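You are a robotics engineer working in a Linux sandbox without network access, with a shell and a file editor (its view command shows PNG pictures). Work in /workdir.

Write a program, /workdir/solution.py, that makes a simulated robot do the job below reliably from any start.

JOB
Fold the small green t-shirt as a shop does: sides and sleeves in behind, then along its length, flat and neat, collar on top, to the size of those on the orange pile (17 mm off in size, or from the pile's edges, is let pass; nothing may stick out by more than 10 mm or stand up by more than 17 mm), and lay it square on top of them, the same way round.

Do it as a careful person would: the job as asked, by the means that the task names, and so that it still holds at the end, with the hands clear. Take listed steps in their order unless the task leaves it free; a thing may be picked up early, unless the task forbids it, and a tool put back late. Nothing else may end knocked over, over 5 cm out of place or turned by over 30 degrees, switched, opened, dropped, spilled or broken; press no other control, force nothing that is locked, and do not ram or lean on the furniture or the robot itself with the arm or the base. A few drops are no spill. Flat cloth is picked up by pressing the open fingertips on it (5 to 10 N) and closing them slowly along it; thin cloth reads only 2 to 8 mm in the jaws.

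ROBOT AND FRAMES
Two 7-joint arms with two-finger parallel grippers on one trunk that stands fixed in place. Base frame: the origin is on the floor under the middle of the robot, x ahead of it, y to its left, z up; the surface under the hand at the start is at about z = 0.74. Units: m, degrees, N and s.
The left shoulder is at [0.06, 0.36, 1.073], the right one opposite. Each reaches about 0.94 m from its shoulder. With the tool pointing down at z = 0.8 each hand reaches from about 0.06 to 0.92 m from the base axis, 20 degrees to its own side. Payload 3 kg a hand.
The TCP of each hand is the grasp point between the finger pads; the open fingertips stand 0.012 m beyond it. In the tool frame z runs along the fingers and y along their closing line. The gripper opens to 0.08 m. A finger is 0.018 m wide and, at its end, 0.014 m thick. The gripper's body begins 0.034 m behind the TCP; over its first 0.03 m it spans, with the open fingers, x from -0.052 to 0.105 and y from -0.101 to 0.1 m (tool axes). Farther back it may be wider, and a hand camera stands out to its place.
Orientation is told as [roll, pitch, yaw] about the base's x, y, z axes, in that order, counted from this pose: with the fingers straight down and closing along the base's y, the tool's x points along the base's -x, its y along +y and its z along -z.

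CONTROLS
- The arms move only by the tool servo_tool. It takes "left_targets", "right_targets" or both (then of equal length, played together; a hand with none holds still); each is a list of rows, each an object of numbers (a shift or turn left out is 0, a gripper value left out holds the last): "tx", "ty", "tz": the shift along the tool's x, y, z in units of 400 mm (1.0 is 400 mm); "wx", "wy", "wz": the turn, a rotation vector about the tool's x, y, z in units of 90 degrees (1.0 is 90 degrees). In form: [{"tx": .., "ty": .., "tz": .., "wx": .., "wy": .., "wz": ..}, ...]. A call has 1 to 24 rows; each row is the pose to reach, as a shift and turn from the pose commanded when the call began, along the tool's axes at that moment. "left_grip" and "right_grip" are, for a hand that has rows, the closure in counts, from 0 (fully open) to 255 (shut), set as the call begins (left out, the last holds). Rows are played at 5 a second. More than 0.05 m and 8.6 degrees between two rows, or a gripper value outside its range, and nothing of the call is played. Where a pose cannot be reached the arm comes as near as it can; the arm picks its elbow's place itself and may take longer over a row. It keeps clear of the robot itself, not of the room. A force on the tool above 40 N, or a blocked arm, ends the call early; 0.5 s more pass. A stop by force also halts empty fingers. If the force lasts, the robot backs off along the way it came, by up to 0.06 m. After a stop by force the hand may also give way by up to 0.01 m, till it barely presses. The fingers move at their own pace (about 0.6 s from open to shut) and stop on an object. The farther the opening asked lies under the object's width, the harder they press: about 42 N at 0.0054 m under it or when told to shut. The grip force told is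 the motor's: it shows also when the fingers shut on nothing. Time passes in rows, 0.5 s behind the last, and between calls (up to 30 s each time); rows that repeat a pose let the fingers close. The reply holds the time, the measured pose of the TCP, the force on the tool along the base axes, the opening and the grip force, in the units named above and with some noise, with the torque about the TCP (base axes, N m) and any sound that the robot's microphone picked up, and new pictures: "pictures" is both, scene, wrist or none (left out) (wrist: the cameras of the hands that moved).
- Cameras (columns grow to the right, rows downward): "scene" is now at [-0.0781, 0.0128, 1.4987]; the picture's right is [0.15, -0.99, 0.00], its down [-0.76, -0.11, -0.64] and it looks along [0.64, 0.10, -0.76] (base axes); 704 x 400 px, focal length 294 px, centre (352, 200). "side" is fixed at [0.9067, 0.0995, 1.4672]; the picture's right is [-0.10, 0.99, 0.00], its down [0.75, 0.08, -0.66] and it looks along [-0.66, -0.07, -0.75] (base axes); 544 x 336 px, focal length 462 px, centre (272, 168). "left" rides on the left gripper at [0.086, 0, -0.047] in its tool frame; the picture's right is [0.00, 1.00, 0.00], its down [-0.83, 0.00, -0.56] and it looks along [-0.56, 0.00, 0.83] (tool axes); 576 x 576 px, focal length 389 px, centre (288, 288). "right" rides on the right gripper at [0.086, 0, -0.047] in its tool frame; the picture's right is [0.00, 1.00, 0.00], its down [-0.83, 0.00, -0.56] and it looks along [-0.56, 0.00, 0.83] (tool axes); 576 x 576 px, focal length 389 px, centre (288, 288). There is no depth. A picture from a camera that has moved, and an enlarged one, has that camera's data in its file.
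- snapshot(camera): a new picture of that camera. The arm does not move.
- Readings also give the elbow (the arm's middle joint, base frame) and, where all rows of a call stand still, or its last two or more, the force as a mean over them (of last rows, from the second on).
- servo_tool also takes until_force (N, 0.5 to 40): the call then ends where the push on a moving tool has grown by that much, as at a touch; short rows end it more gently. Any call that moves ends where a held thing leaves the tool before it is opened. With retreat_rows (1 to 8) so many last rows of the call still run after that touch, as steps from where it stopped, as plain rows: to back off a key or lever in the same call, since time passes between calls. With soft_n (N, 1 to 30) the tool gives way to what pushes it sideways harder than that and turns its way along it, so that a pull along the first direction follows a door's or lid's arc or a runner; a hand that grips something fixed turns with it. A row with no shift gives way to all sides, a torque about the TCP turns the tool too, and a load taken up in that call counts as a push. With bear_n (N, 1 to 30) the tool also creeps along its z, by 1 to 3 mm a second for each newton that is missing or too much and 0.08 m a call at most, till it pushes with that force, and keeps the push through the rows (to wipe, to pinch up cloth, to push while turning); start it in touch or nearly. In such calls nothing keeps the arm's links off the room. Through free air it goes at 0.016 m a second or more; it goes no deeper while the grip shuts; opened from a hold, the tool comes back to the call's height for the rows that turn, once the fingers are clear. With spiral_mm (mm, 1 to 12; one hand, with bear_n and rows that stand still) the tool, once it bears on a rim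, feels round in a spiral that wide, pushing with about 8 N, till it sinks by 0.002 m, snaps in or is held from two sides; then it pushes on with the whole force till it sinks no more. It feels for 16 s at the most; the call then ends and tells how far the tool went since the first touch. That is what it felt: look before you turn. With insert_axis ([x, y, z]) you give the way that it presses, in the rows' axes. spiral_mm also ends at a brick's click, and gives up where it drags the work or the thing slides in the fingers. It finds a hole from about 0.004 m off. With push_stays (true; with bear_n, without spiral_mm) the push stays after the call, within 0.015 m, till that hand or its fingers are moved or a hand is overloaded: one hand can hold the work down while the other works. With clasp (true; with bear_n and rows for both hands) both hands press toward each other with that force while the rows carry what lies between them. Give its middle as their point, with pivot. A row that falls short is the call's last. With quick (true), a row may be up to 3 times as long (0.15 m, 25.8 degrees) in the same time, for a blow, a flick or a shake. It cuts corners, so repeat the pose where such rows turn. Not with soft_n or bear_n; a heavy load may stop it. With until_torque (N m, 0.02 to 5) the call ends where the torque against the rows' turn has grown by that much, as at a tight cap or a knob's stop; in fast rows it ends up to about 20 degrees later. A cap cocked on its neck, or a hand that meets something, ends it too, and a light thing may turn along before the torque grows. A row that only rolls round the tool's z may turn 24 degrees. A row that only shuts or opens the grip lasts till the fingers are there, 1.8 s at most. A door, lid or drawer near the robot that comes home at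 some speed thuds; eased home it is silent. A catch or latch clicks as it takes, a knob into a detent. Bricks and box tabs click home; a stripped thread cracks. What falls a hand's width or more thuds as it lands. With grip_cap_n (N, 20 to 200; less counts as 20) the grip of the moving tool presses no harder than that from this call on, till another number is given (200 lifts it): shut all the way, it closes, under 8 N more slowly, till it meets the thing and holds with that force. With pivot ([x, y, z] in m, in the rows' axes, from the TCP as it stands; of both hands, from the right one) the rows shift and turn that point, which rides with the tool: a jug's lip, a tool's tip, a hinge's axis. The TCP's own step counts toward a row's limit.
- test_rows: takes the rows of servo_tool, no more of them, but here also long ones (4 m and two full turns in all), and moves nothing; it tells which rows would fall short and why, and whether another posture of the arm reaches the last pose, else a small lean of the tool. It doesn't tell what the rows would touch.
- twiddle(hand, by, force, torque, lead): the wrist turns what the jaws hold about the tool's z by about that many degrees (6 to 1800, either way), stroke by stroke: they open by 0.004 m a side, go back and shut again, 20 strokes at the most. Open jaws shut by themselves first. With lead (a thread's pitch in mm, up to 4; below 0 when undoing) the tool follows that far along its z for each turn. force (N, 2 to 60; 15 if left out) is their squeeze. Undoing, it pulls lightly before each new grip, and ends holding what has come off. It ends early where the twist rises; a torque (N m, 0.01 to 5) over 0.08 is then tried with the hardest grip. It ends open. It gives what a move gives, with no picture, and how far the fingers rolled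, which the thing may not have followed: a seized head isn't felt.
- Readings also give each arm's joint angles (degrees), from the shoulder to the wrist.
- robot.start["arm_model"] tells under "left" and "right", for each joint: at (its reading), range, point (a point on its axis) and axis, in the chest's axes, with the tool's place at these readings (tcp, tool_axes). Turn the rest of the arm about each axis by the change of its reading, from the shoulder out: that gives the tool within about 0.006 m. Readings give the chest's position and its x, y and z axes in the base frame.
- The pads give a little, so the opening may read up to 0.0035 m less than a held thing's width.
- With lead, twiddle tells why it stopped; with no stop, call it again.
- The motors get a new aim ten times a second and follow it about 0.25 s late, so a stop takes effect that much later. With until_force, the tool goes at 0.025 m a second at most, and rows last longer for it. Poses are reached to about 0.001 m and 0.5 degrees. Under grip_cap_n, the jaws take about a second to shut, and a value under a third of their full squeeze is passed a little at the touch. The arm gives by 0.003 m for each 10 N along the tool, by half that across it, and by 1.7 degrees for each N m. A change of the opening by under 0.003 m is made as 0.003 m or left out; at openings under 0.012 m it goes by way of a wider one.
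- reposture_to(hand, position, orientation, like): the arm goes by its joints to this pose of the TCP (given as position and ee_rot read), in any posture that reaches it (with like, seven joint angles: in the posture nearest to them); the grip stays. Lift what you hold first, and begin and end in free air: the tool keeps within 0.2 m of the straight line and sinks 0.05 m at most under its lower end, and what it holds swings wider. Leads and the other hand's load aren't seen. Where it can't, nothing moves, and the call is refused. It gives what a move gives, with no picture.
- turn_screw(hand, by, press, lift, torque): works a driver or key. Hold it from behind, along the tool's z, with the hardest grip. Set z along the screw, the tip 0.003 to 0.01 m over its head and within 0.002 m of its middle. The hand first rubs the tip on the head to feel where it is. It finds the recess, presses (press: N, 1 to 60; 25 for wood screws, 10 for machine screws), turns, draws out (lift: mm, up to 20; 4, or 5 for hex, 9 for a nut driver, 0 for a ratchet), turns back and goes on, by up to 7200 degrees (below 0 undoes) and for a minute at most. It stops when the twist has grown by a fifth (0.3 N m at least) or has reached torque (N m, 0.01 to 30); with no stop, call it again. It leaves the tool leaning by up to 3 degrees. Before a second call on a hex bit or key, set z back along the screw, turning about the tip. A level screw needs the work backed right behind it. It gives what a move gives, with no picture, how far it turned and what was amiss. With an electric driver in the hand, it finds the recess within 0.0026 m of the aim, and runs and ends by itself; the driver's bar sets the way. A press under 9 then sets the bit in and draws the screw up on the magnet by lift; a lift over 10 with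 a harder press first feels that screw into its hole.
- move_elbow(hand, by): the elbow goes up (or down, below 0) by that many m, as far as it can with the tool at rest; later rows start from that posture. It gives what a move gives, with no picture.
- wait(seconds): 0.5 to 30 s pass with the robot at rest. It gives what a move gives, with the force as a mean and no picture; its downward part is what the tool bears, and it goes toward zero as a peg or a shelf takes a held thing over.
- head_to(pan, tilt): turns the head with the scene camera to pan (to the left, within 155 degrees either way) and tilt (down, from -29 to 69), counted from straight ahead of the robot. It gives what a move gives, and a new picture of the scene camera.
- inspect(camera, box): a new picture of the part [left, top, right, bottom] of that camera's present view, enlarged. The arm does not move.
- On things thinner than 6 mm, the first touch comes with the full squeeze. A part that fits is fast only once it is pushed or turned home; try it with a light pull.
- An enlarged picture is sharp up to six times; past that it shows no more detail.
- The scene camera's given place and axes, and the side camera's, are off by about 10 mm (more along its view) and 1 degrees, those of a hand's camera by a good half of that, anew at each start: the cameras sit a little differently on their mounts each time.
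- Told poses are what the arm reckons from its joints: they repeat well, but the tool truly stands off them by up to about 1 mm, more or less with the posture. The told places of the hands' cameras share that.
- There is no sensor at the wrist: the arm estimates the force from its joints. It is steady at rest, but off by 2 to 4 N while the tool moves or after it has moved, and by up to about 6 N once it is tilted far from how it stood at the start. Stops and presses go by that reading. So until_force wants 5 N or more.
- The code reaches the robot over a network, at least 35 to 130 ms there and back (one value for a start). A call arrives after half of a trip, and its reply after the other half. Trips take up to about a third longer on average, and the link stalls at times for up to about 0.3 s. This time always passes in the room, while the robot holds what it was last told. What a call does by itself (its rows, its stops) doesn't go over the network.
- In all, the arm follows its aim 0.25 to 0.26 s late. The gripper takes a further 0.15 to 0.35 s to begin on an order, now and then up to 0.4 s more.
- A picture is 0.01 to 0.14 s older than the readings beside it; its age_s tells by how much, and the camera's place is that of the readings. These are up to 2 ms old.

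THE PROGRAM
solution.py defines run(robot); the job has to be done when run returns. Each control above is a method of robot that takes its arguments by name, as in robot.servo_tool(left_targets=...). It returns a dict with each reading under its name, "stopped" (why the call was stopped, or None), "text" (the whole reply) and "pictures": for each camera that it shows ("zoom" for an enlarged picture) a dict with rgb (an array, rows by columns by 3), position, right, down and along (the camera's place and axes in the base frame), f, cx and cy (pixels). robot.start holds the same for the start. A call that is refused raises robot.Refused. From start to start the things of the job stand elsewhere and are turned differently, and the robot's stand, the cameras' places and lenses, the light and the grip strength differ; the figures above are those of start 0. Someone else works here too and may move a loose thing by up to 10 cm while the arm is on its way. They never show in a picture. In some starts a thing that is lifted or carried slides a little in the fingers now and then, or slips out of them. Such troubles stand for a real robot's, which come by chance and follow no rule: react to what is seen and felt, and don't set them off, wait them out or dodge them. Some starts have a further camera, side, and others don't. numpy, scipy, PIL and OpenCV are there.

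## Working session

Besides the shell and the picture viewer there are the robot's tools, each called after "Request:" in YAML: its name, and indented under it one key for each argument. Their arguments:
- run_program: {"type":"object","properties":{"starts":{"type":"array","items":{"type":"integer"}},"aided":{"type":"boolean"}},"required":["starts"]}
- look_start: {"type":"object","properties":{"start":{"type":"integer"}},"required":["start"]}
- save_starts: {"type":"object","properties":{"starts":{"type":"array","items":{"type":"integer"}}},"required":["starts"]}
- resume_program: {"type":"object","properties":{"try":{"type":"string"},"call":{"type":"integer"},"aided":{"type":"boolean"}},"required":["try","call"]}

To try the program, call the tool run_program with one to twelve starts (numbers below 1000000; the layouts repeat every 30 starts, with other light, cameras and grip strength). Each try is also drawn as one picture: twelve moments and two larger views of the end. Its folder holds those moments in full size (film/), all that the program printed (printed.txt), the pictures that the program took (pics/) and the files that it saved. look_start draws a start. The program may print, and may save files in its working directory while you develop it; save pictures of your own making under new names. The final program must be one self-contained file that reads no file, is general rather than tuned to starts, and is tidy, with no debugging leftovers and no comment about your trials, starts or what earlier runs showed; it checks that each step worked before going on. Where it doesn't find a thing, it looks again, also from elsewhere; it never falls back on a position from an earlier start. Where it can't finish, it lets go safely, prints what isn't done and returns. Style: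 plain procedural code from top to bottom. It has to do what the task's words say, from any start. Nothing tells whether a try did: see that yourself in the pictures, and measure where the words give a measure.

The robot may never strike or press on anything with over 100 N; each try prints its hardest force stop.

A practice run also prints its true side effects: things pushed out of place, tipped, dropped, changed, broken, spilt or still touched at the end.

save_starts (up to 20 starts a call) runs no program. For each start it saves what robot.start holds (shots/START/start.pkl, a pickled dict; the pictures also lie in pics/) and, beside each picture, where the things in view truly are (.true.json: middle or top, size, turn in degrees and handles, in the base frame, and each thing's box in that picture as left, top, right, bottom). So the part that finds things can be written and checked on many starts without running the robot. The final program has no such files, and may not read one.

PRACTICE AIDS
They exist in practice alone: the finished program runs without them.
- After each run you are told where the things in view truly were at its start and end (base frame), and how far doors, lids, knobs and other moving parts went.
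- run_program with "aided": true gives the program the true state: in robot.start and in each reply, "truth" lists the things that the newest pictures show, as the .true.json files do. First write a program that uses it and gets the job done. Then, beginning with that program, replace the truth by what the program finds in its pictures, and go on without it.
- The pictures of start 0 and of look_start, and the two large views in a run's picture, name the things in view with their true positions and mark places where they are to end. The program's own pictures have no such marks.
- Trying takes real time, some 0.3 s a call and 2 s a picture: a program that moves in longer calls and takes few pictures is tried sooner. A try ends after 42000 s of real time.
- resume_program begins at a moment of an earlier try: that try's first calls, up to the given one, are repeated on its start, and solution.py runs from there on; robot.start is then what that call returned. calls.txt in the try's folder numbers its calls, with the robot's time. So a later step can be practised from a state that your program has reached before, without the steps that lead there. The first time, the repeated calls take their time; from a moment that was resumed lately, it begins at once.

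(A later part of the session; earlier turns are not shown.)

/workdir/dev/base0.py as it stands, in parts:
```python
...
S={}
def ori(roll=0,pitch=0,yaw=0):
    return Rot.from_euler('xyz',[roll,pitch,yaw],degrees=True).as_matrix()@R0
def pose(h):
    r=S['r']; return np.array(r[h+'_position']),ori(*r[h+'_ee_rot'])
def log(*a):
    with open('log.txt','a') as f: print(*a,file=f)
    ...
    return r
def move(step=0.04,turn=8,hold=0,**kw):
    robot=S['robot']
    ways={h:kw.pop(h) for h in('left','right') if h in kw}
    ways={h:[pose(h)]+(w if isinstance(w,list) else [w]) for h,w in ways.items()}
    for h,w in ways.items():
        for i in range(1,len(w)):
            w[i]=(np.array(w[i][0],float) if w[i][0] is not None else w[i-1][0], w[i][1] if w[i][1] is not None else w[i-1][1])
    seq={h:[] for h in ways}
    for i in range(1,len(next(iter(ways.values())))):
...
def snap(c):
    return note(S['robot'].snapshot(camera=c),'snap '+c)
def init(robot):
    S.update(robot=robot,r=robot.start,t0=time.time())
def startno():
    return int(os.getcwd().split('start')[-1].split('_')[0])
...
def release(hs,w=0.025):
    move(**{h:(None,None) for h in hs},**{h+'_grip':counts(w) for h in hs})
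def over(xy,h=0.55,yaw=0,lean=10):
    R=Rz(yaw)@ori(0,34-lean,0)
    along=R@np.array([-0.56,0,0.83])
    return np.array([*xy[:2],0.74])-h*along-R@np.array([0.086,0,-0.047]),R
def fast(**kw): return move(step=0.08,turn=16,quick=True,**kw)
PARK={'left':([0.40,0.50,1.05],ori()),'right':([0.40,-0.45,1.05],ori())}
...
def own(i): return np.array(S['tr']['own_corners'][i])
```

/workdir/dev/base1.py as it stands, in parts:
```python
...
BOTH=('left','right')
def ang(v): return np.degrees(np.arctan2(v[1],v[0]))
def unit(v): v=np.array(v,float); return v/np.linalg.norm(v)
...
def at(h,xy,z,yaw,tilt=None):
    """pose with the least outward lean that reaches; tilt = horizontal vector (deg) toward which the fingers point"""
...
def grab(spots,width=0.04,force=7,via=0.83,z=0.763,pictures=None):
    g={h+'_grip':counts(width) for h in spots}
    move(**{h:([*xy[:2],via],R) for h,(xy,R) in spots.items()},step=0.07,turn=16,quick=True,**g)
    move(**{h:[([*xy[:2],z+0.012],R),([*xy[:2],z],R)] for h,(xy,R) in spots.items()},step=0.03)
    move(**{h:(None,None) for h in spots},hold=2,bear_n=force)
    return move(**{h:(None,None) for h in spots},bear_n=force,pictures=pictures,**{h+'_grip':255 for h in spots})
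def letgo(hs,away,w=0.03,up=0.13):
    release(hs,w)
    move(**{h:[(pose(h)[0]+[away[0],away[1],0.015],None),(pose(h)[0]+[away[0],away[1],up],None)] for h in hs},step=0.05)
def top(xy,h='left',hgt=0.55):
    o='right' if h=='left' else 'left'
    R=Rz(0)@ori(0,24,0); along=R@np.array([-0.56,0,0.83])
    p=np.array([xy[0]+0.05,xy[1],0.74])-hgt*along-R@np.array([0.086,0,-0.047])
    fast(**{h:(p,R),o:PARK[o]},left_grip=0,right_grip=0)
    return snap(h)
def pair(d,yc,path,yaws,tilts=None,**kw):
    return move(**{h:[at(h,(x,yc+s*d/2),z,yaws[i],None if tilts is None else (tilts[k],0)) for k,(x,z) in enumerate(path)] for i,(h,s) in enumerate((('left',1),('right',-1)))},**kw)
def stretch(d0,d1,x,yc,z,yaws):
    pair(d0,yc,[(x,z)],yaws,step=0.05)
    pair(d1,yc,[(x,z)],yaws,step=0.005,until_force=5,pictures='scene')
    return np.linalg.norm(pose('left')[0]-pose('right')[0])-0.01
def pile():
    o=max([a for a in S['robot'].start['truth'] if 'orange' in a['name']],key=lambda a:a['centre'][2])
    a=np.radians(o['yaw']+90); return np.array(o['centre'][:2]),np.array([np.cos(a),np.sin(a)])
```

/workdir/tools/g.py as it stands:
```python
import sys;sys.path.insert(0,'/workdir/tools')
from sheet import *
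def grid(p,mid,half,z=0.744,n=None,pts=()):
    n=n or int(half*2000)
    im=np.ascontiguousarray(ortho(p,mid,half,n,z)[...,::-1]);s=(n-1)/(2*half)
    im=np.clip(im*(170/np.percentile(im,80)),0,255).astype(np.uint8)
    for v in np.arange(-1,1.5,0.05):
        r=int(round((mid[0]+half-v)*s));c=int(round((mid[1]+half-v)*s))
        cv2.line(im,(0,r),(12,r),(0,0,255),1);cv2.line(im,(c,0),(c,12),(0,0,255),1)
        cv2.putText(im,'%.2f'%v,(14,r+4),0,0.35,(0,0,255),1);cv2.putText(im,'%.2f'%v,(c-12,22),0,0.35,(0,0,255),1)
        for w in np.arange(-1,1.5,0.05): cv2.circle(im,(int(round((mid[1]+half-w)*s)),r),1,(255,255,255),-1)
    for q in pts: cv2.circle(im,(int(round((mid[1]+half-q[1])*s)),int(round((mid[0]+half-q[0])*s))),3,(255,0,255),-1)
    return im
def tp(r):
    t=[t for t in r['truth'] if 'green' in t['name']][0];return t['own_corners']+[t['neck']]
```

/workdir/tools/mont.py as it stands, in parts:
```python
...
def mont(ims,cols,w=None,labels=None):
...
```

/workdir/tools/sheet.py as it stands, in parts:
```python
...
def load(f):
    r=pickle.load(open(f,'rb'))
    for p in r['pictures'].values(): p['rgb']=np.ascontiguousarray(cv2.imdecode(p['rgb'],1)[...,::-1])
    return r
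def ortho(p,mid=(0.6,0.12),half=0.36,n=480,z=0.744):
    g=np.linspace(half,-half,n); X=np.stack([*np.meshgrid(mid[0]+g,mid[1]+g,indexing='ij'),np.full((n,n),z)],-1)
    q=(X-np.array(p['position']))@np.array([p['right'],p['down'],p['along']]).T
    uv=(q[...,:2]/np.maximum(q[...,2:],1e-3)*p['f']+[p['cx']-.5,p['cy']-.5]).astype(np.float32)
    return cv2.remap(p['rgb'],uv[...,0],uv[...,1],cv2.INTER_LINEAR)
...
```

View /workdir/view/a.png

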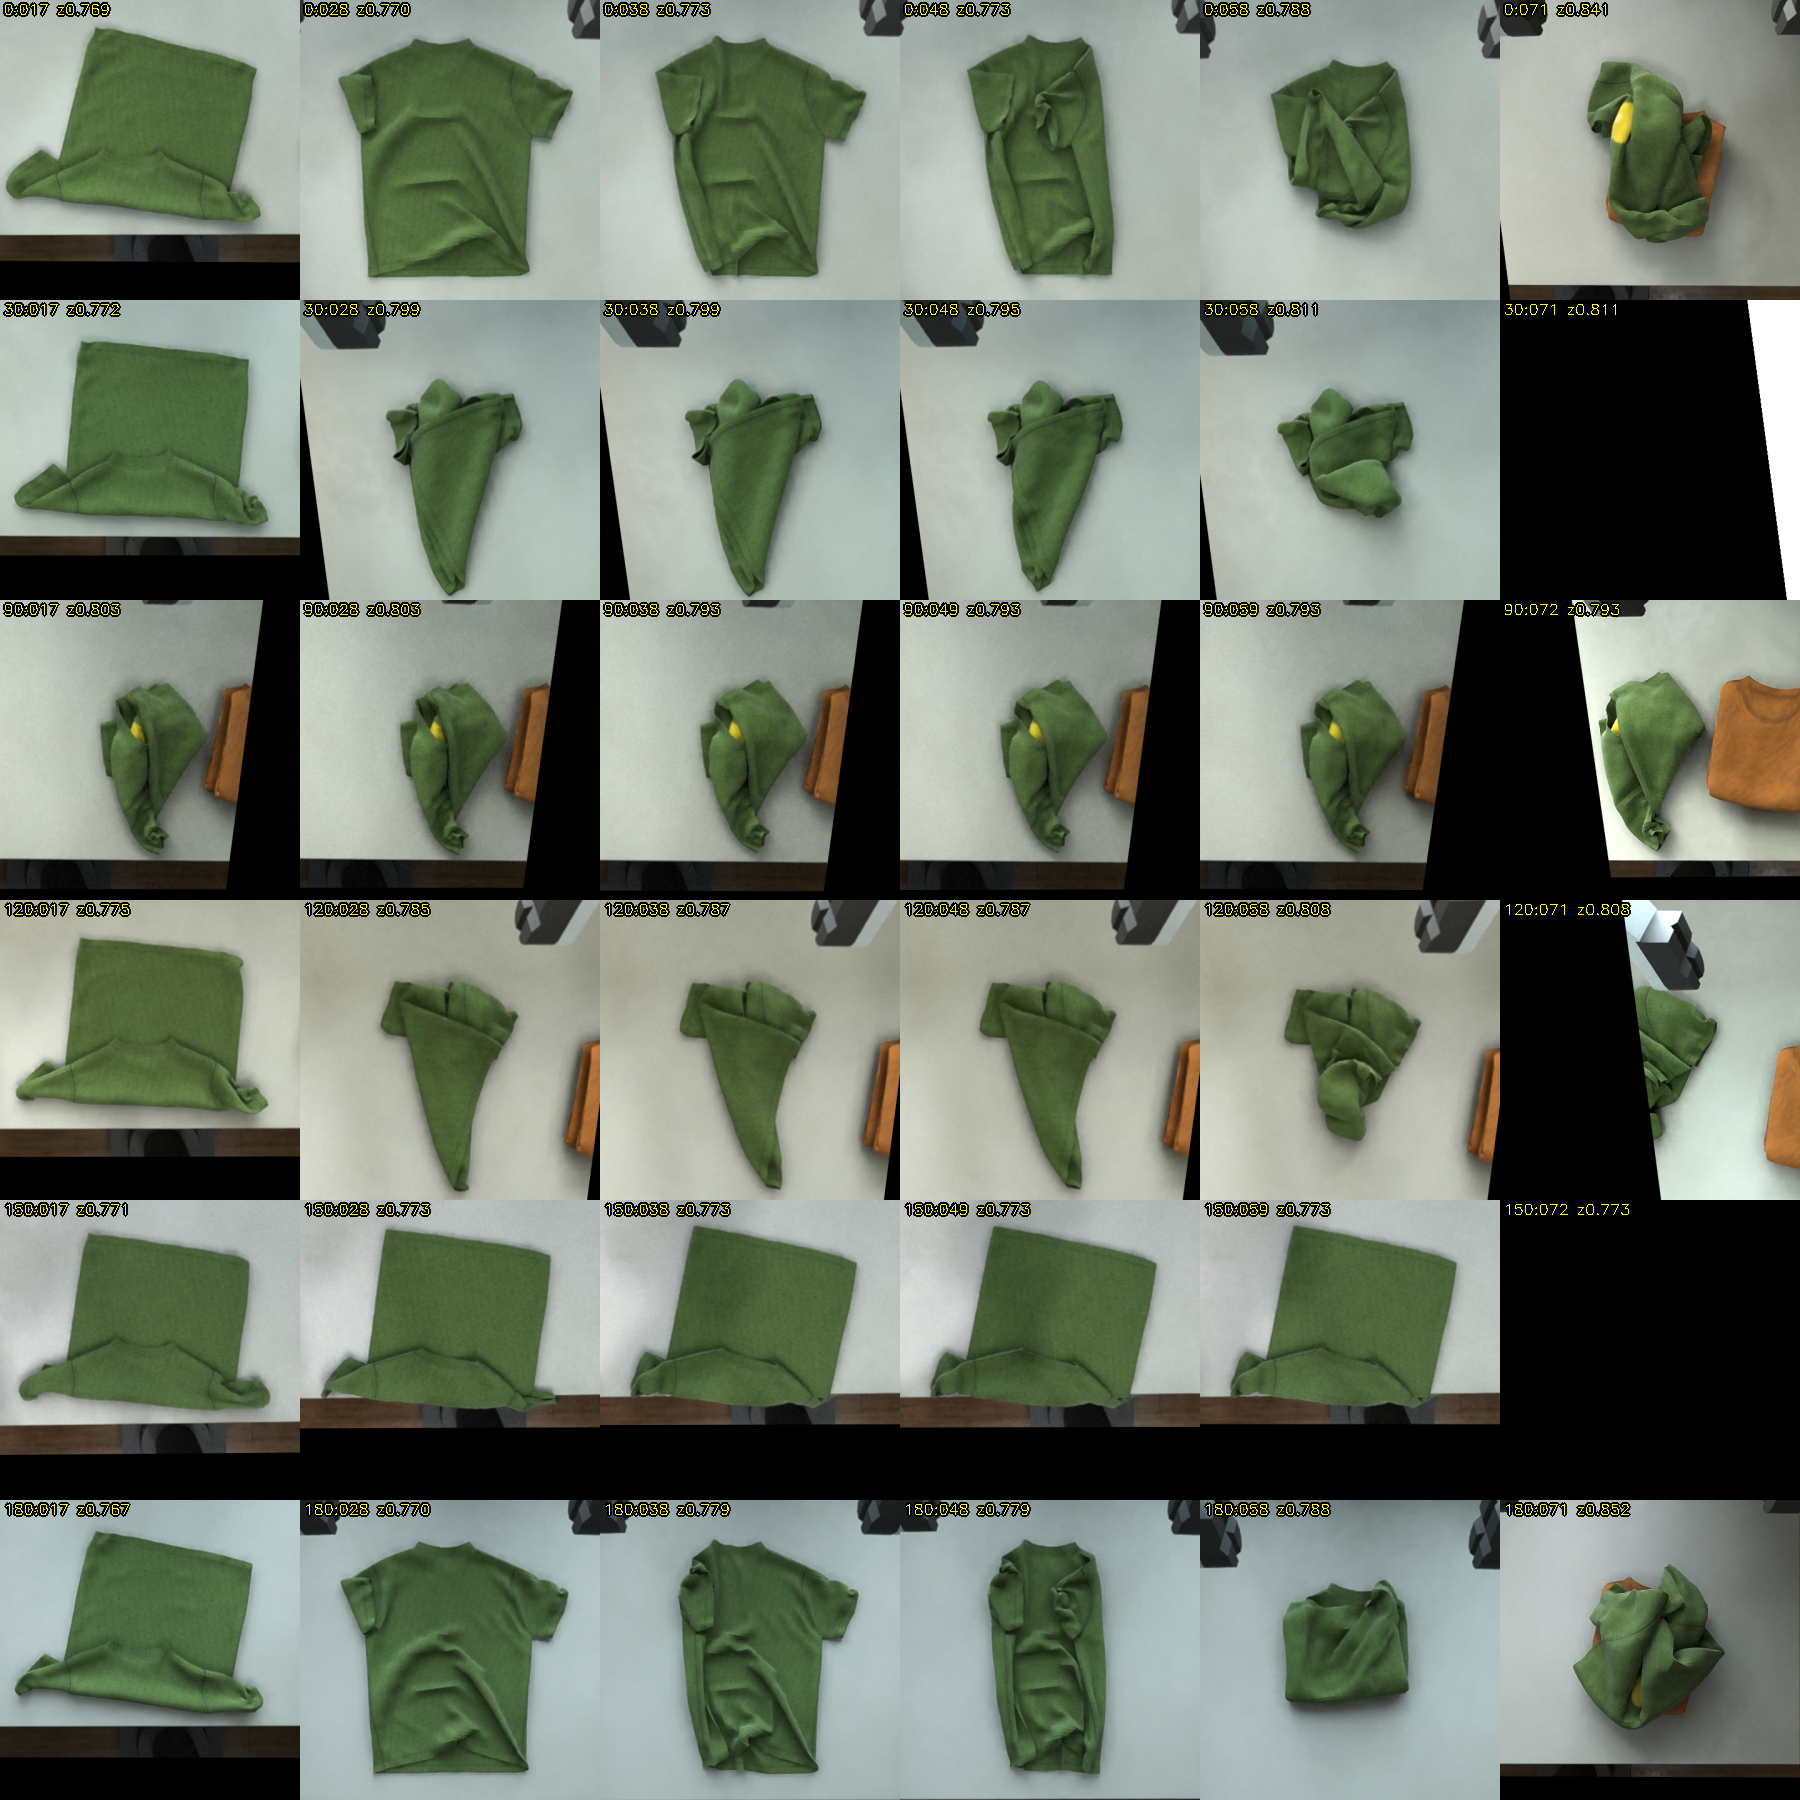

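View /workdir/view/b.png

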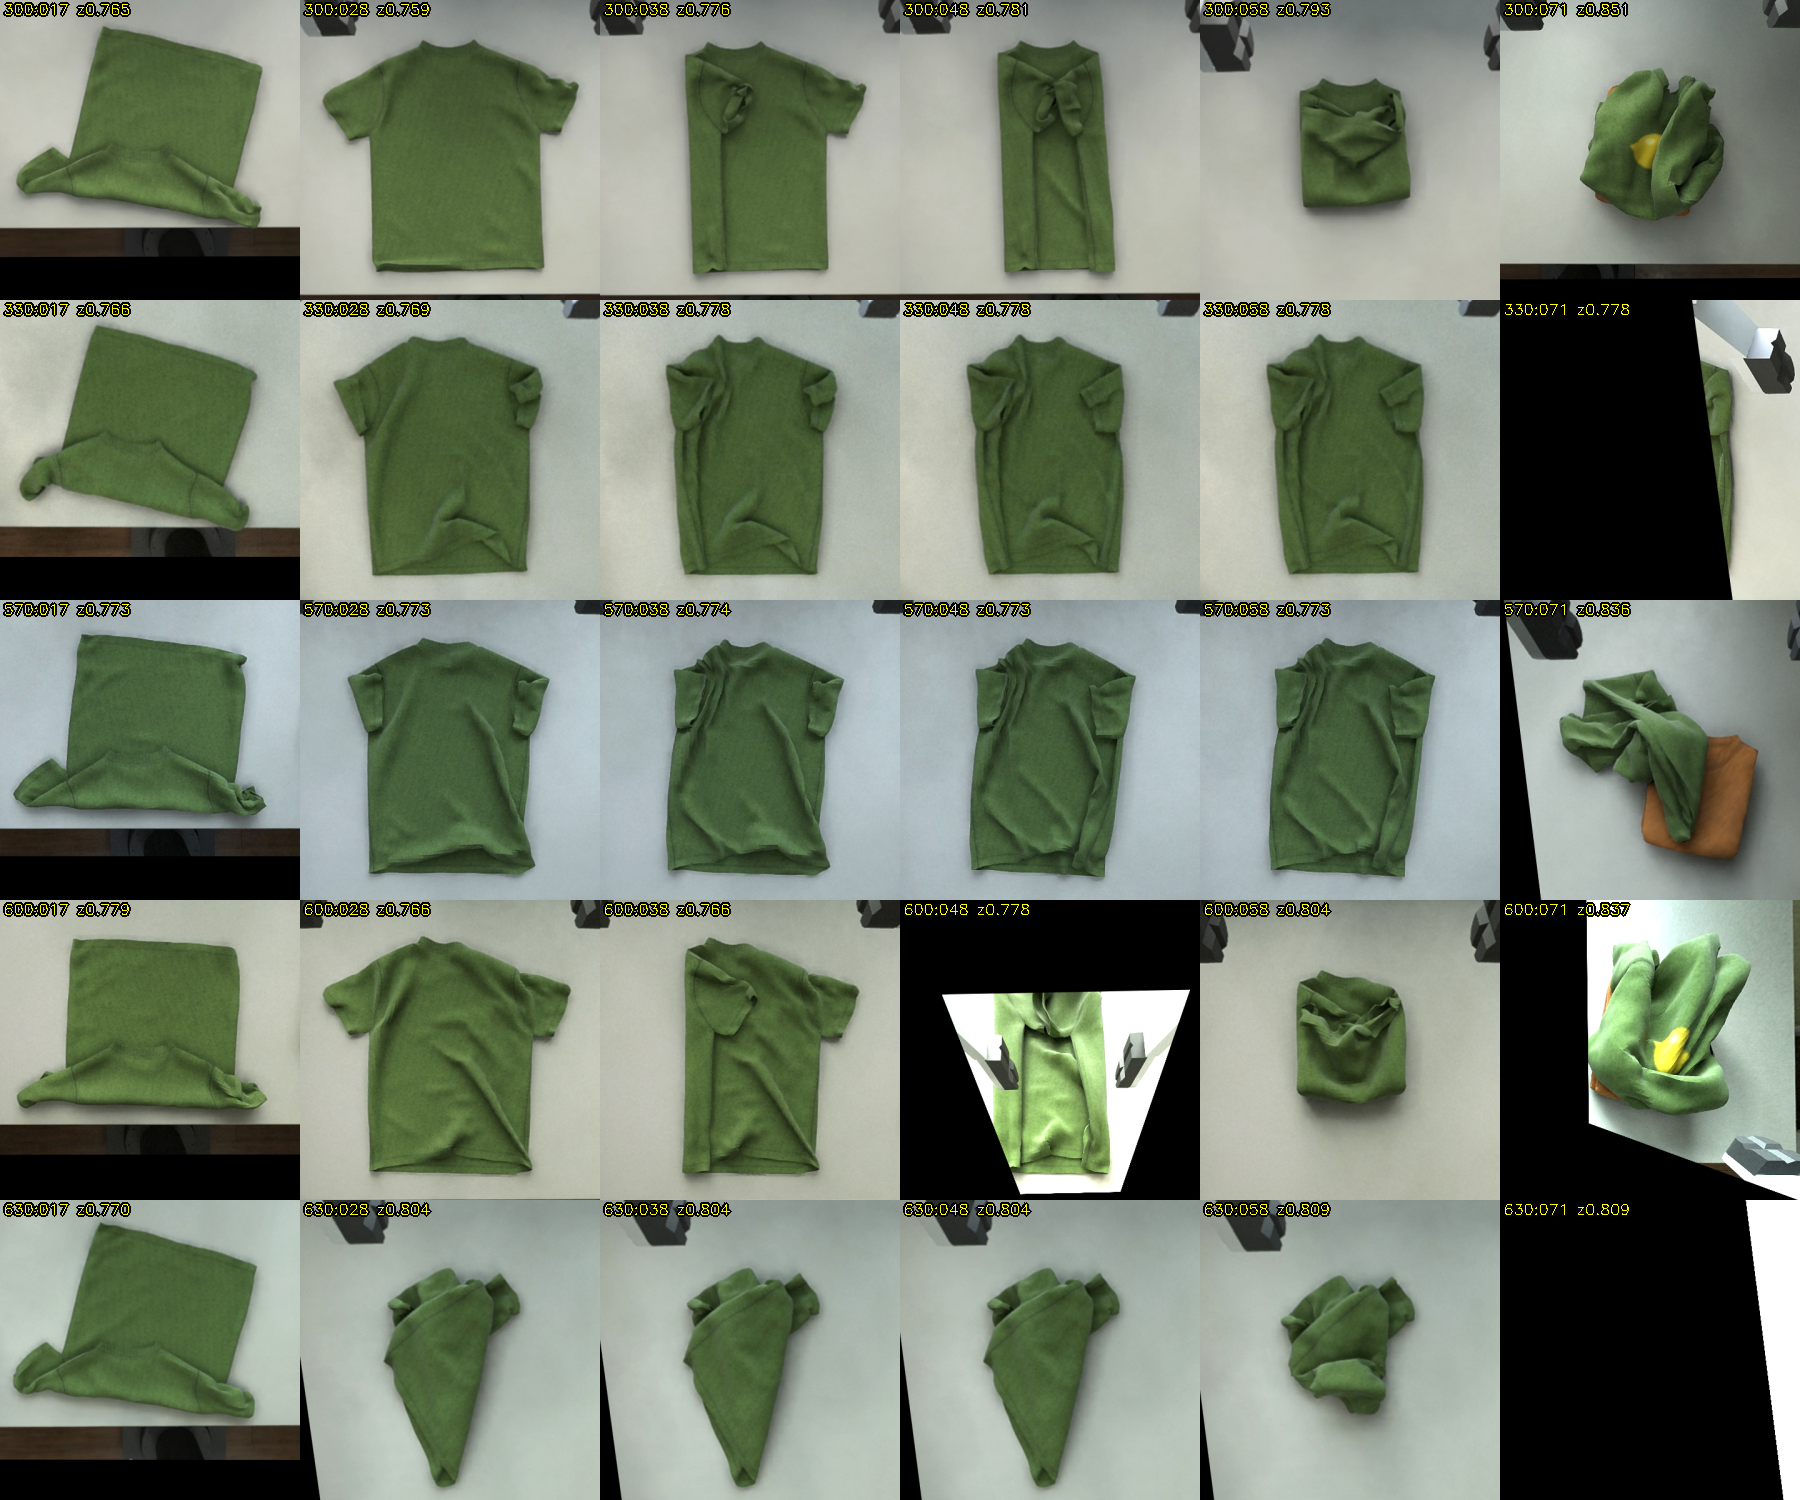

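```bash
cd /workdir; grep -h -B0 'passed' runs/011_start150/log.txt | cut -c1-330 | head -4; python - <<'E'
import sys;sys.path.insert(0,'tools')
from g import *
ims=[];lab=[]
for k in(300,600):
    for f in sorted(glob.glob(f'runs/011_start{k}/r0*.pkl')):
        n=int(f[-7:-4])
        if 30<n<40:
            r=load(f)
            for c,p in r['pictures'].items():
                ims.append(p['rgb'][...,::-1] if 'left_position' in r else ortho(p,(0.66,0.17),0.13)[...,::-1]);lab.append(f'{k}:{n}{c}')
cv2.imwrite('view/a.png',mont(ims,3,480,lab))
E
```

```text
[34] servo t=73.2 wall=513 stop=stopped in row 4 (left hand): the force on the tool passed i l:[0.3417, 0.3544, 0.7572] [0.3, 0.1, 169.6] F[1.8, -1.3, 4.5] w0.0 r:[0.6117, 0.223, 0.7971] [0.2, -0.1, 167.0] F[1.4, -3.1, 0.7] w0.0
--
    TXT stopped in row 4 (left hand): the force on the tool passed its limit at 144 N (the readings are from after the stop); the commanded pose is now the measured one
```

View /workdir/view/a.png

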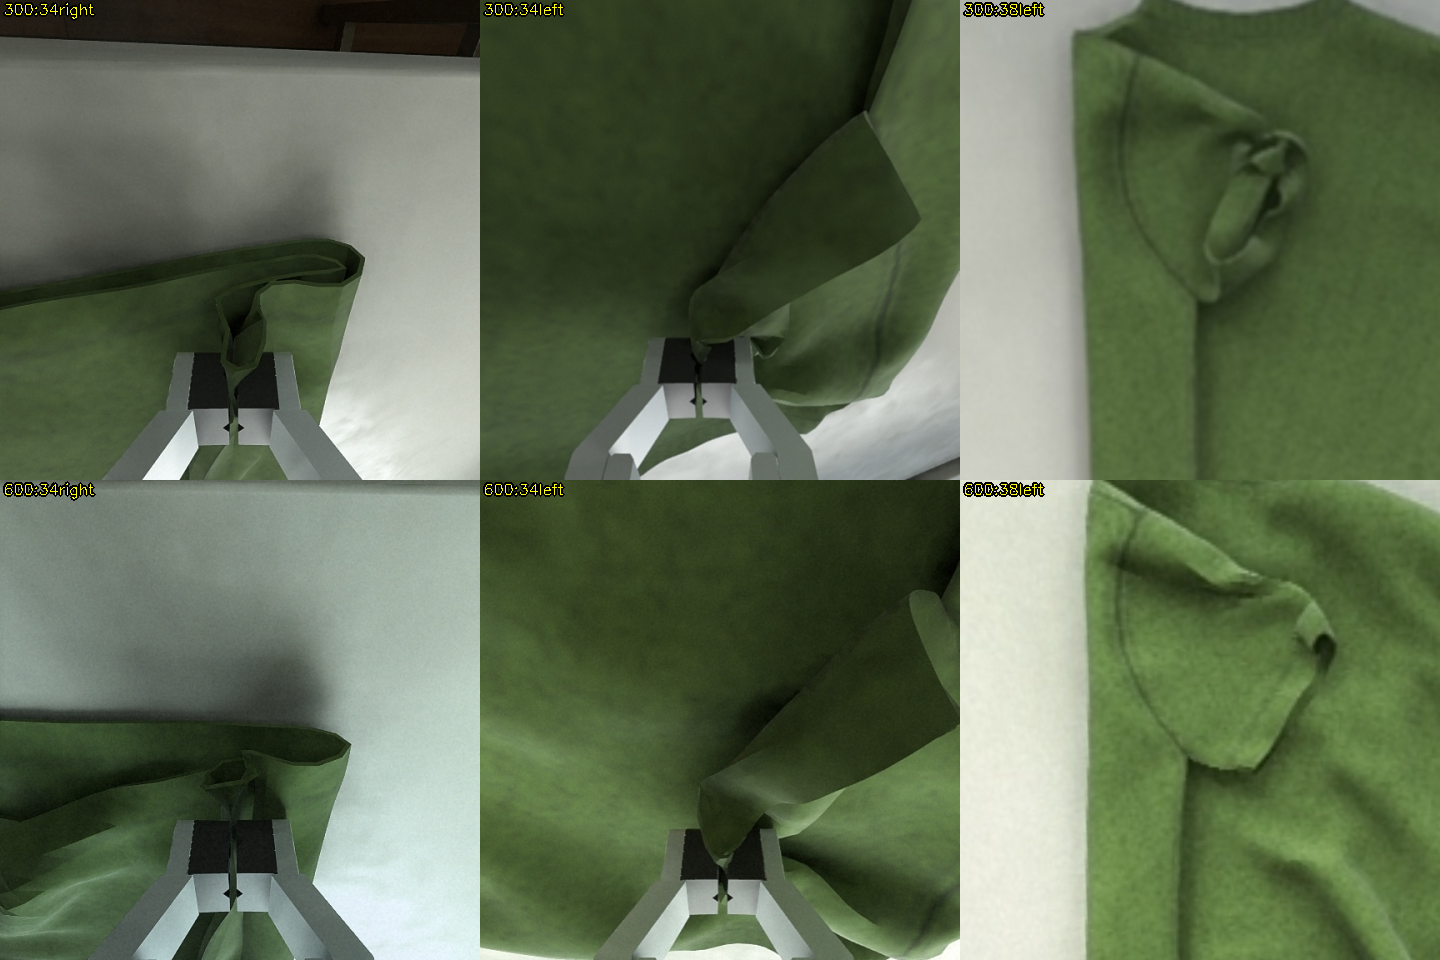

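```bash
cd /workdir; cat >> dev/base1.py <<'E'
class Lost(Exception): pass
def held(*hs):
    for h in hs:
        if S['r'][h+'_grip_width']<0.001: raise Lost(h)
def wipeoff(hs,away,w=0.02):
    release(hs,w)
    move(**{h:[(pose(h)[0]+[away[0],away[1],0],None),(pose(h)[0]+[away[0],away[1],0.12],None)] for h in hs},step=0.04)
def frame():
    a,b=lr(0,1)
    n=np.array(S['tr']['neck'][:2]); ev=unit((a+b)/2-n); eu=np.array([ev[1],-ev[0]])
    if eu[1]<0: eu=-eu
    return n,eu,ev
def arc(p0,p1,hgt,n=6,z1=0.768):
    return [(p0+(p1-p0)*(1-np.cos(t))/2, 0.757+(z1-0.757)*t/np.pi+abs(hgt)*np.sin(t)) for t in np.linspace(0,np.pi,n+1)[1:]]
def tip(v,a): return Rot.from_rotvec([v[1]*a,-v[0]*a,0],degrees=True).as_matrix()
def lr(i,j):
    a,b=own(i)[:2],own(j)[:2]
    return (a,b) if a[1]>b[1] else (b,a)
def heaptip():
    t=[t for t in S['robot'].start['truth'] if 'green' in t['name']][0]
    c=complex(*t['centre'][:2]); q=(complex(*t['own_corners'][3][:2])-c)/complex(0.061,-0.078)
    p=c+q*complex(0.08,-0.088)
    return np.array([p.real,p.imag]),np.degrees(np.angle(q))-45
E
sed -i 's/def move(step=0.04,turn=8,hold=0,\*\*kw):/def move(step=0.04,turn=8,hold=0,**kw):\n    step*=0.98/' dev/base0.py
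cat > dev/e10.py <<'E'
def run(robot):
    init(robot)
    try: job(robot)
    except Lost as e: log('LOST',e)
def job(robot):
    k=startno()//30%12
    yc=0.17
    fast(right=PARK['right'])
    p,yaw=heaptip()
    grab({'left':(p,ori(0,0,yaw))}); held('left')
    move(left=[at('left',(0.55,0.05),1.0,0),at('left',(0.50,0.0),1.26,0),at('left',(0.5,0.03),1.14,0),at('left',(0.5,0.38),0.95,0)],right=[PARK['right']]*3+[over([0.5,0.05],0.35,60,20)],step=0.05,pictures='scene')
    grab({'right':(lr(2,3)[1]+[0,0.014],ori(0,0,0))}); held(*BOTH)
    d=stretch(0.38,0.54,0.55,yc,1.1,(0,0))
    pair(d,yc,[(0.35,1.10),(0.35,1.02),(0.62,0.80),(0.72,0.768)],(0,0),step=0.05); held(*BOTH)
    letgo(BOTH,(0.02,0))
    top([0.58,yc])
    a,b=lr(0,1)
    eu=unit(a-b); ev=np.array([-eu[1],eu[0]])
    a,b=a-0.018*eu-0.012*ev,b+0.018*eu-0.012*ev
    phi=ang(a-b)-90
    grab({'left':(a,ori(0,0,phi-90)),'right':(b,ori(0,0,phi+90))}); held(*BOTH)
    d=np.linalg.norm(a-b)
    move(**{h:(pose(h)[0]+[0.05,0,0.15],None) for h in BOTH},step=0.05)
    pair(d,yc,[(0.5,1.15),(0.42,1.21),(0.31,1.21),(0.32,1.13),(0.66,0.80),(0.71,0.765),(0.735,0.759)],(-90,90),step=0.05); held(*BOTH)
    wipeoff(BOTH,(0.05,0))
    top([0.55,yc])
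    n,eu,ev=frame(); P=lambda u,v:n+u*eu+v*ev
    phi=ang(eu)-90; a=0.102
    for s,h in((1,'left'),(-1,'right')):
        i=0 if s>0 else 1
        for part in('cuff','hem'):
            c=lr(2,3)[i]-s*0.016*eu+0.012*ev if part=='cuff' else lr(0,1)[i]-s*0.012*eu-0.022*ev
            u,v=s*(c-n)@eu,(c-n)@ev
            if part=='cuff': u1,v1=2*a-0.229,0.127
            else: u1,v1=2*a-0.148,0.403
            g=h if part=='cuff' else 'left'
            o='right' if g=='left' else 'left'
            fast(**{g:at(g,c,0.93,phi),o:PARK[o]})
            grab({g:(c,at(g,c,0.76,phi)[1])},width=0.04,via=0.8); held(g)
            z1=0.763+(0.004 if s<0 and part=='cuff' else 0)
            move(**{g:[at(g,p,z,phi) for p,z in arc(c,P(s*(u1+0.012),v1),(u-u1)/2*0.85,z1=z1)]},step=0.04)
            wipeoff([g],-s*0.06*eu,w=0.012)
            top([0.55,yc])
    n=np.array(S['tr']['neck'][:2])
    u=[0.082,0.072][k%2]
    us={'left':u,'right':-u}; yaw={'left':phi-90,'right':phi+90}
    fast(**{h:([*P(u,0.03),0.95],ori(0,0,yaw[h])) for h,u in us.items()})
    grab({h:(P(u,0.034),ori(0,0,yaw[h])) for h,u in us.items()},width=0.045,z=0.768,pictures='wrist'); held(*BOTH)
    c,e=pile(); f=np.array([-e[1],e[0]]); py=ang(e)
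    def both(path,**kw): return move(**{h:[at(h,m+us[h]*np.array([-np.sin(np.radians(y)),np.cos(np.radians(y))]),z,y+(-90 if h=='left' else 90)) for m,z,y in path] for h in BOTH},**kw)
    if k<8:
        st=[0.03,0.05][k//2%2]
        both([(P(0,0.08),0.88,phi),(P(0,0.22),1.08,phi),(P(0,0.33),1.21,phi)],step=st,pictures='scene')
        both([(c+0.075*e,1.21,py)],step=st,hold=3,pictures='scene')
        both([(c+0.075*e,1.165,py),(c-0.125*e,0.975,py)],step=0.04,pictures='scene')
        zf=[0.812,0.822][k//4]
        both([(c-0.06*e,0.955,py),(c+0.04*e,0.85,py),(c+0.08*e,zf,py)],step=0.04,pictures='both'); held(*BOTH)
        wipeoff(BOTH,0.05*e,w=0.015)
    else:
        both([(P(0,0.05),0.87,phi),(P(0,0.05),0.96,phi),(P(0,0.15),0.95,phi),(P(0,0.30),0.82,phi),(P(0,0.34),0.78,phi)],step=0.04,pictures='both')
        wipeoff(BOTH,0.05*ev,w=0.015)
        top([0.55,yc])
        m=np.array(S['tr']['neck'][:2])-0.229*ev
        us={'left':0.075,'right':-0.075}
        fast(**{h:([*(m+u*eu),0.95],ori(0,0,yaw[h])) for h,u in us.items()})
        grab({h:(m+u*eu+0.018*ev,ori(0,0,yaw[h])) for h,u in us.items()},width=0.055,z=0.775,pictures='wrist'); held(*BOTH)
        both([(m+0.04*ev,0.88,phi),(m+0.14*ev,1.04,phi)],step=0.04,pictures='scene')
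        both([(c+0.12*e,1.04,py)],step=0.04,hold=3,pictures='scene')
        both([(c+0.115*e,0.99,py),(c-0.05*e,0.84,py),(c-0.095*e,0.812,py)],step=0.04,pictures='both')
        wipeoff(BOTH,-0.04*e,w=0.025)
    top(c,'right',0.45)
    snap('scene')
E
cat dev/base0.py dev/base1.py dev/e10.py > solution.py; python -c "print([23+30*k for k in range(12)])"
```

```text
[23, 53, 83, 113, 143, 173, 203, 233, 263, 293, 323, 353]
```

Request:
run_program:
  starts: [23,53,83,113,143,173,203,233,263,293,323,353]
  aided: true

```text
start 23: the program ran to its end; ended at 133 s after 64 calls; force stops 1, the hardest at 100 N; side effects: baking tee is still touched; picture: runs/012_start23/film.png
truly, at the start (base frame, m): small green t-shirt middle [0.585, 0.115, 0.766], its own corners (two of the hem, then the upper outer ends) [[0.6, 0.103, 0.741], [0.587, 0.169, 0.741], [0.579, 0.21, 0.745], [0.623, 0.024, 0.741]], the middle of its top edge [0.624, 0.224, 0.741], 24% lying open; folded orange t-shirt middle [0.521, -0.227, 0.771], turned -68.0 degrees; folded orange t-shirt middle [0.529, -0.219, 0.75], turned -71.0 degrees
truly, at the end (base frame, m): small green t-shirt middle [0.788, 0.154, 0.761], its own corners (two of the hem, then the upper outer ends) [[0.913, 0.181, 0.742], [0.811, -0.033, 0.742], [0.668, 0.171, 0.749], [0.738, 0.292, 0.743]], the middle of its top edge [0.671, 0.164, 0.742], 35% lying open; folded orange t-shirt middle [0.529, -0.219, 0.75], turned -71.0 degrees; folded orange t-shirt middle [0.521, -0.227, 0.771], turned -68.0 degrees

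start 53: the program ran to its end; ended at 44 s after 22 calls; force stops 0; side effects: none; picture: runs/012_start53/film.png
truly, at the start (base frame, m): small green t-shirt middle [0.585, 0.115, 0.766], its own corners (two of the hem, then the upper outer ends) [[0.6, 0.103, 0.741], [0.587, 0.169, 0.741], [0.579, 0.21, 0.745], [0.623, 0.024, 0.741]], the middle of its top edge [0.624, 0.224, 0.741], 24% lying open; folded orange t-shirt middle [0.521, -0.227, 0.771], turned -68.0 degrees; folded orange t-shirt middle [0.529, -0.219, 0.75], turned -71.0 degrees
truly, at the end (base frame, m): small green t-shirt middle [0.653, 0.117, 0.748], its own corners (two of the hem, then the upper outer ends) [[0.667, 0.054, 0.742], [0.664, -0.059, 0.743], [0.485, -0.017, 0.752], [0.721, 0.342, 0.754]], the middle of its top edge [0.521, 0.23, 0.742], 61% lying open; folded orange t-shirt middle [0.529, -0.219, 0.75], turned -71.0 degrees; folded orange t-shirt middle [0.521, -0.227, 0.771], turned -68.0 degrees

start 83: the program ran to its end; ended at 122 s after 54 calls; force stops 0; side effects: none; picture: runs/012_start83/film.png
truly, at the start (base frame, m): small green t-shirt middle [0.585, 0.115, 0.766], its own corners (two of the hem, then the upper outer ends) [[0.6, 0.103, 0.741], [0.587, 0.169, 0.741], [0.579, 0.21, 0.745], [0.623, 0.024, 0.741]], the middle of its top edge [0.624, 0.224, 0.741], 24% lying open; folded orange t-shirt middle [0.521, -0.227, 0.771], turned -68.0 degrees; folded orange t-shirt middle [0.529, -0.219, 0.75], turned -71.0 degrees
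truly, at the end (base frame, m): small green t-shirt middle [0.941, 0.135, 0.76], its own corners (two of the hem, then the upper outer ends) [[0.924, 0.116, 0.742], [1.003, 0.116, 0.751], [0.984, 0.122, 0.768], [0.967, 0.033, 0.762]], the middle of its top edge [0.937, 0.049, 0.742], 21% lying open

start 113: the program ran to its end; ended at 135 s after 64 calls; force stops 2, the hardest at 83 N; side effects: baking tee is still touched; picture: runs/012_start113/film.png
truly, at the start (base frame, m): small green t-shirt middle [0.585, 0.116, 0.766], its own corners (two of the hem, then the upper outer ends) [[0.6, 0.103, 0.741], [0.587, 0.169, 0.741], [0.579, 0.21, 0.745], [0.623, 0.024, 0.741]], the middle of its top edge [0.624, 0.224, 0.741], 24% lying open; folded orange t-shirt middle [0.521, -0.227, 0.771], turned -68.0 degrees; folded orange t-shirt middle [0.529, -0.219, 0.75], turned -71.0 degrees
truly, at the end (base frame, m): small green t-shirt middle [0.87, 0.062, 0.758], its own corners (two of the hem, then the upper outer ends) [[0.883, 0.024, 0.75], [0.831, -0.025, 0.758], [0.753, 0.057, 0.754], [0.955, 0.0, 0.757]], the middle of its top edge [0.859, 0.116, 0.775], 24% lying open; folded orange t-shirt middle [0.529, -0.219, 0.75], turned -71.0 degrees; folded orange t-shirt middle [0.521, -0.227, 0.771], turned -68.0 degrees

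start 143: the program ran to its end; ended at 116 s after 54 calls; force stops 1, the hardest at 82 N; side effects: none; picture: runs/012_start143/film.png
truly, at the start (base frame, m): small green t-shirt middle [0.585, 0.115, 0.766], its own corners (two of the hem, then the upper outer ends) [[0.6, 0.103, 0.741], [0.587, 0.169, 0.741], [0.579, 0.21, 0.745], [0.623, 0.024, 0.741]], the middle of its top edge [0.624, 0.224, 0.741], 24% lying open; folded orange t-shirt middle [0.521, -0.227, 0.771], turned -68.0 degrees; folded orange t-shirt middle [0.529, -0.219, 0.75], turned -71.0 degrees
truly, at the end (base frame, m): small green t-shirt middle [0.825, 0.116, 0.757], its own corners (two of the hem, then the upper outer ends) [[0.911, 0.133, 0.752], [0.904, -0.02, 0.742], [0.895, 0.046, 0.741], [0.813, 0.024, 0.767]], the middle of its top edge [0.666, 0.103, 0.742], 32% lying open; folded orange t-shirt middle [0.524, -0.223, 0.75], turned -71.0 degrees; folded orange t-shirt middle [0.511, -0.235, 0.771], turned -68.0 degrees

start 173: the program ran to its end; ended at 47 s after 22 calls; force stops 0; side effects: baking tee is still touched; picture: runs/012_start173/film.png
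truly, at the start (base frame, m): small green t-shirt middle [0.585, 0.116, 0.766], its own corners (two of the hem, then the upper outer ends) [[0.6, 0.103, 0.741], [0.587, 0.169, 0.741], [0.579, 0.21, 0.745], [0.623, 0.024, 0.741]], the middle of its top edge [0.624, 0.224, 0.741], 24% lying open; folded orange t-shirt middle [0.521, -0.227, 0.771], turned -68.0 degrees; folded orange t-shirt middle [0.529, -0.219, 0.75], turned -71.0 degrees
truly, at the end (base frame, m): small green t-shirt middle [0.652, 0.132, 0.748], its own corners (two of the hem, then the upper outer ends) [[0.656, 0.071, 0.742], [0.677, -0.063, 0.742], [0.481, -0.009, 0.743], [0.696, 0.362, 0.754]], the middle of its top edge [0.51, 0.243, 0.742], 62% lying open; folded orange t-shirt middle [0.529, -0.219, 0.75], turned -71.0 degrees; folded orange t-shirt middle [0.521, -0.227, 0.771], turned -68.0 degrees

start 203: the program ran to its end; ended at 93 s after 44 calls; force stops 1, the hardest at 50 N; side effects: baking tee is still touched; picture: runs/012_start203/film.png
truly, at the start (base frame, m): small green t-shirt middle [0.585, 0.116, 0.766], its own corners (two of the hem, then the upper outer ends) [[0.6, 0.103, 0.741], [0.587, 0.169, 0.741], [0.579, 0.21, 0.745], [0.623, 0.024, 0.741]], the middle of its top edge [0.624, 0.224, 0.741], 24% lying open; folded orange t-shirt middle [0.521, -0.227, 0.771], turned -68.0 degrees; folded orange t-shirt middle [0.529, -0.219, 0.75], turned -71.0 degrees
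truly, at the end (base frame, m): small green t-shirt middle [0.694, 0.114, 0.759], its own corners (two of the hem, then the upper outer ends) [[0.693, 0.067, 0.741], [0.841, 0.086, 0.741], [0.778, 0.11, 0.749], [0.608, 0.102, 0.741]], the middle of its top edge [0.696, 0.001, 0.751], 28% lying open; folded orange t-shirt middle [0.521, -0.227, 0.771], turned -68.0 degrees; folded orange t-shirt middle [0.529, -0.219, 0.75], turned -71.0 degrees

start 233: the program ran to its end; ended at 46 s after 22 calls; force stops 0; side effects: baking tee is still touched; picture: runs/012_start233/film.png
truly, at the start (base frame, m): small green t-shirt middle [0.585, 0.116, 0.766], its own corners (two of the hem, then the upper outer ends) [[0.6, 0.103, 0.741], [0.587, 0.169, 0.741], [0.579, 0.21, 0.745], [0.623, 0.024, 0.741]], the middle of its top edge [0.624, 0.224, 0.741], 24% lying open; folded orange t-shirt middle [0.521, -0.227, 0.771], turned -68.0 degrees; folded orange t-shirt middle [0.529, -0.219, 0.75], turned -71.0 degrees
truly, at the end (base frame, m): small green t-shirt middle [0.678, 0.159, 0.753], its own corners (two of the hem, then the upper outer ends) [[0.638, 0.144, 0.741], [0.725, -0.067, 0.741], [0.698, 0.038, 0.748], [0.707, 0.371, 0.741]], the middle of its top edge [0.567, 0.212, 0.743], 39% lying open; folded orange t-shirt middle [0.529, -0.219, 0.75], turned -71.0 degrees; folded orange t-shirt middle [0.521, -0.227, 0.771], turned -68.0 degrees

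start 263: the program ran to its end; ended at 45 s after 22 calls; force stops 0; side effects: baking tee is still touched; picture: runs/012_start263/film.png
truly, at the start (base frame, m): small green t-shirt middle [0.585, 0.116, 0.766], its own corners (two of the hem, then the upper outer ends) [[0.6, 0.103, 0.741], [0.587, 0.169, 0.741], [0.579, 0.21, 0.745], [0.623, 0.024, 0.741]], the middle of its top edge [0.624, 0.224, 0.741], 24% lying open; folded orange t-shirt middle [0.521, -0.227, 0.771], turned -68.0 degrees; folded orange t-shirt middle [0.529, -0.219, 0.75], turned -71.0 degrees
truly, at the end (base frame, m): small green t-shirt middle [0.689, 0.118, 0.754], its own corners (two of the hem, then the upper outer ends) [[0.596, 0.1, 0.742], [0.648, -0.016, 0.752], [0.671, -0.074, 0.745], [0.686, 0.37, 0.749]], the middle of its top edge [0.58, 0.159, 0.742], 39% lying open; folded orange t-shirt middle [0.529, -0.219, 0.75], turned -71.0 degrees; folded orange t-shirt middle [0.521, -0.227, 0.771], turned -68.0 degrees

start 293: the program ran to its end; ended at 160 s after 74 calls; force stops 0; side effects: baking tee is still touched; picture: runs/012_start293/film.png
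truly, at the start (base frame, m): small green t-shirt middle [0.585, 0.115, 0.766], its own corners (two of the hem, then the upper outer ends) [[0.6, 0.103, 0.741], [0.587, 0.169, 0.741], [0.579, 0.21, 0.745], [0.623, 0.024, 0.741]], the middle of its top edge [0.624, 0.224, 0.741], 24% lying open; folded orange t-shirt middle [0.521, -0.227, 0.771], turned -68.0 degrees; folded orange t-shirt middle [0.529, -0.219, 0.75], turned -71.0 degrees
truly, at the end (base frame, m): small green t-shirt middle [0.702, 0.148, 0.753], its own corners (two of the hem, then the upper outer ends) [[0.742, 0.108, 0.757], [0.778, 0.004, 0.767], [0.523, 0.113, 0.748], [0.708, 0.217, 0.741]], the middle of its top edge [0.596, 0.281, 0.749], 39% lying open; folded orange t-shirt middle [0.529, -0.219, 0.75], turned -71.0 degrees; folded orange t-shirt middle [0.521, -0.227, 0.771], turned -68.0 degrees

start 323: the program ran to its end; ended at 148 s after 74 calls; force stops 3, the hardest at 82 N; side effects: baking tee is still touched; picture: runs/012_start323/film.png
truly, at the start (base frame, m): small green t-shirt middle [0.585, 0.116, 0.766], its own corners (two of the hem, then the upper outer ends) [[0.6, 0.103, 0.741], [0.587, 0.169, 0.741], [0.579, 0.21, 0.745], [0.623, 0.024, 0.741]], the middle of its top edge [0.624, 0.224, 0.741], 24% lying open; folded orange t-shirt middle [0.521, -0.227, 0.771], turned -68.0 degrees; folded orange t-shirt middle [0.529, -0.219, 0.75], turned -71.0 degrees
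truly, at the end (base frame, m): small green t-shirt middle [0.758, 0.167, 0.755], its own corners (two of the hem, then the upper outer ends) [[0.832, 0.171, 0.741], [0.728, 0.003, 0.742], [0.708, 0.07, 0.741], [0.666, 0.273, 0.757]], the middle of its top edge [0.653, 0.18, 0.75], 34% lying open; folded orange t-shirt middle [0.529, -0.219, 0.75], turned -71.0 degrees; folded orange t-shirt middle [0.521, -0.227, 0.771], turned -68.0 degrees

start 353: the program ran to its end; ended at 116 s after 54 calls; force stops 2, the hardest at 95 N; side effects: baking tee is still touched; picture: runs/012_start353/film.png
truly, at the start (base frame, m): small green t-shirt middle [0.585, 0.116, 0.766], its own corners (two of the hem, then the upper outer ends) [[0.6, 0.103, 0.741], [0.587, 0.169, 0.741], [0.579, 0.21, 0.745], [0.623, 0.024, 0.741]], the middle of its top edge [0.624, 0.224, 0.741], 24% lying open; folded orange t-shirt middle [0.521, -0.227, 0.771], turned -68.0 degrees; folded orange t-shirt middle [0.529, -0.219, 0.75], turned -71.0 degrees
truly, at the end (base frame, m): small green t-shirt middle [0.842, 0.113, 0.755], its own corners (two of the hem, then the upper outer ends) [[0.901, 0.143, 0.742], [1.019, 0.096, 0.76], [0.823, 0.049, 0.741], [0.691, 0.09, 0.748]], the middle of its top edge [0.792, 0.076, 0.744], 32% lying open; folded orange t-shirt middle [0.529, -0.219, 0.75], turned -71.0 degrees; folded orange t-shirt middle [0.521, -0.227, 0.771], turned -68.0 degrees
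```

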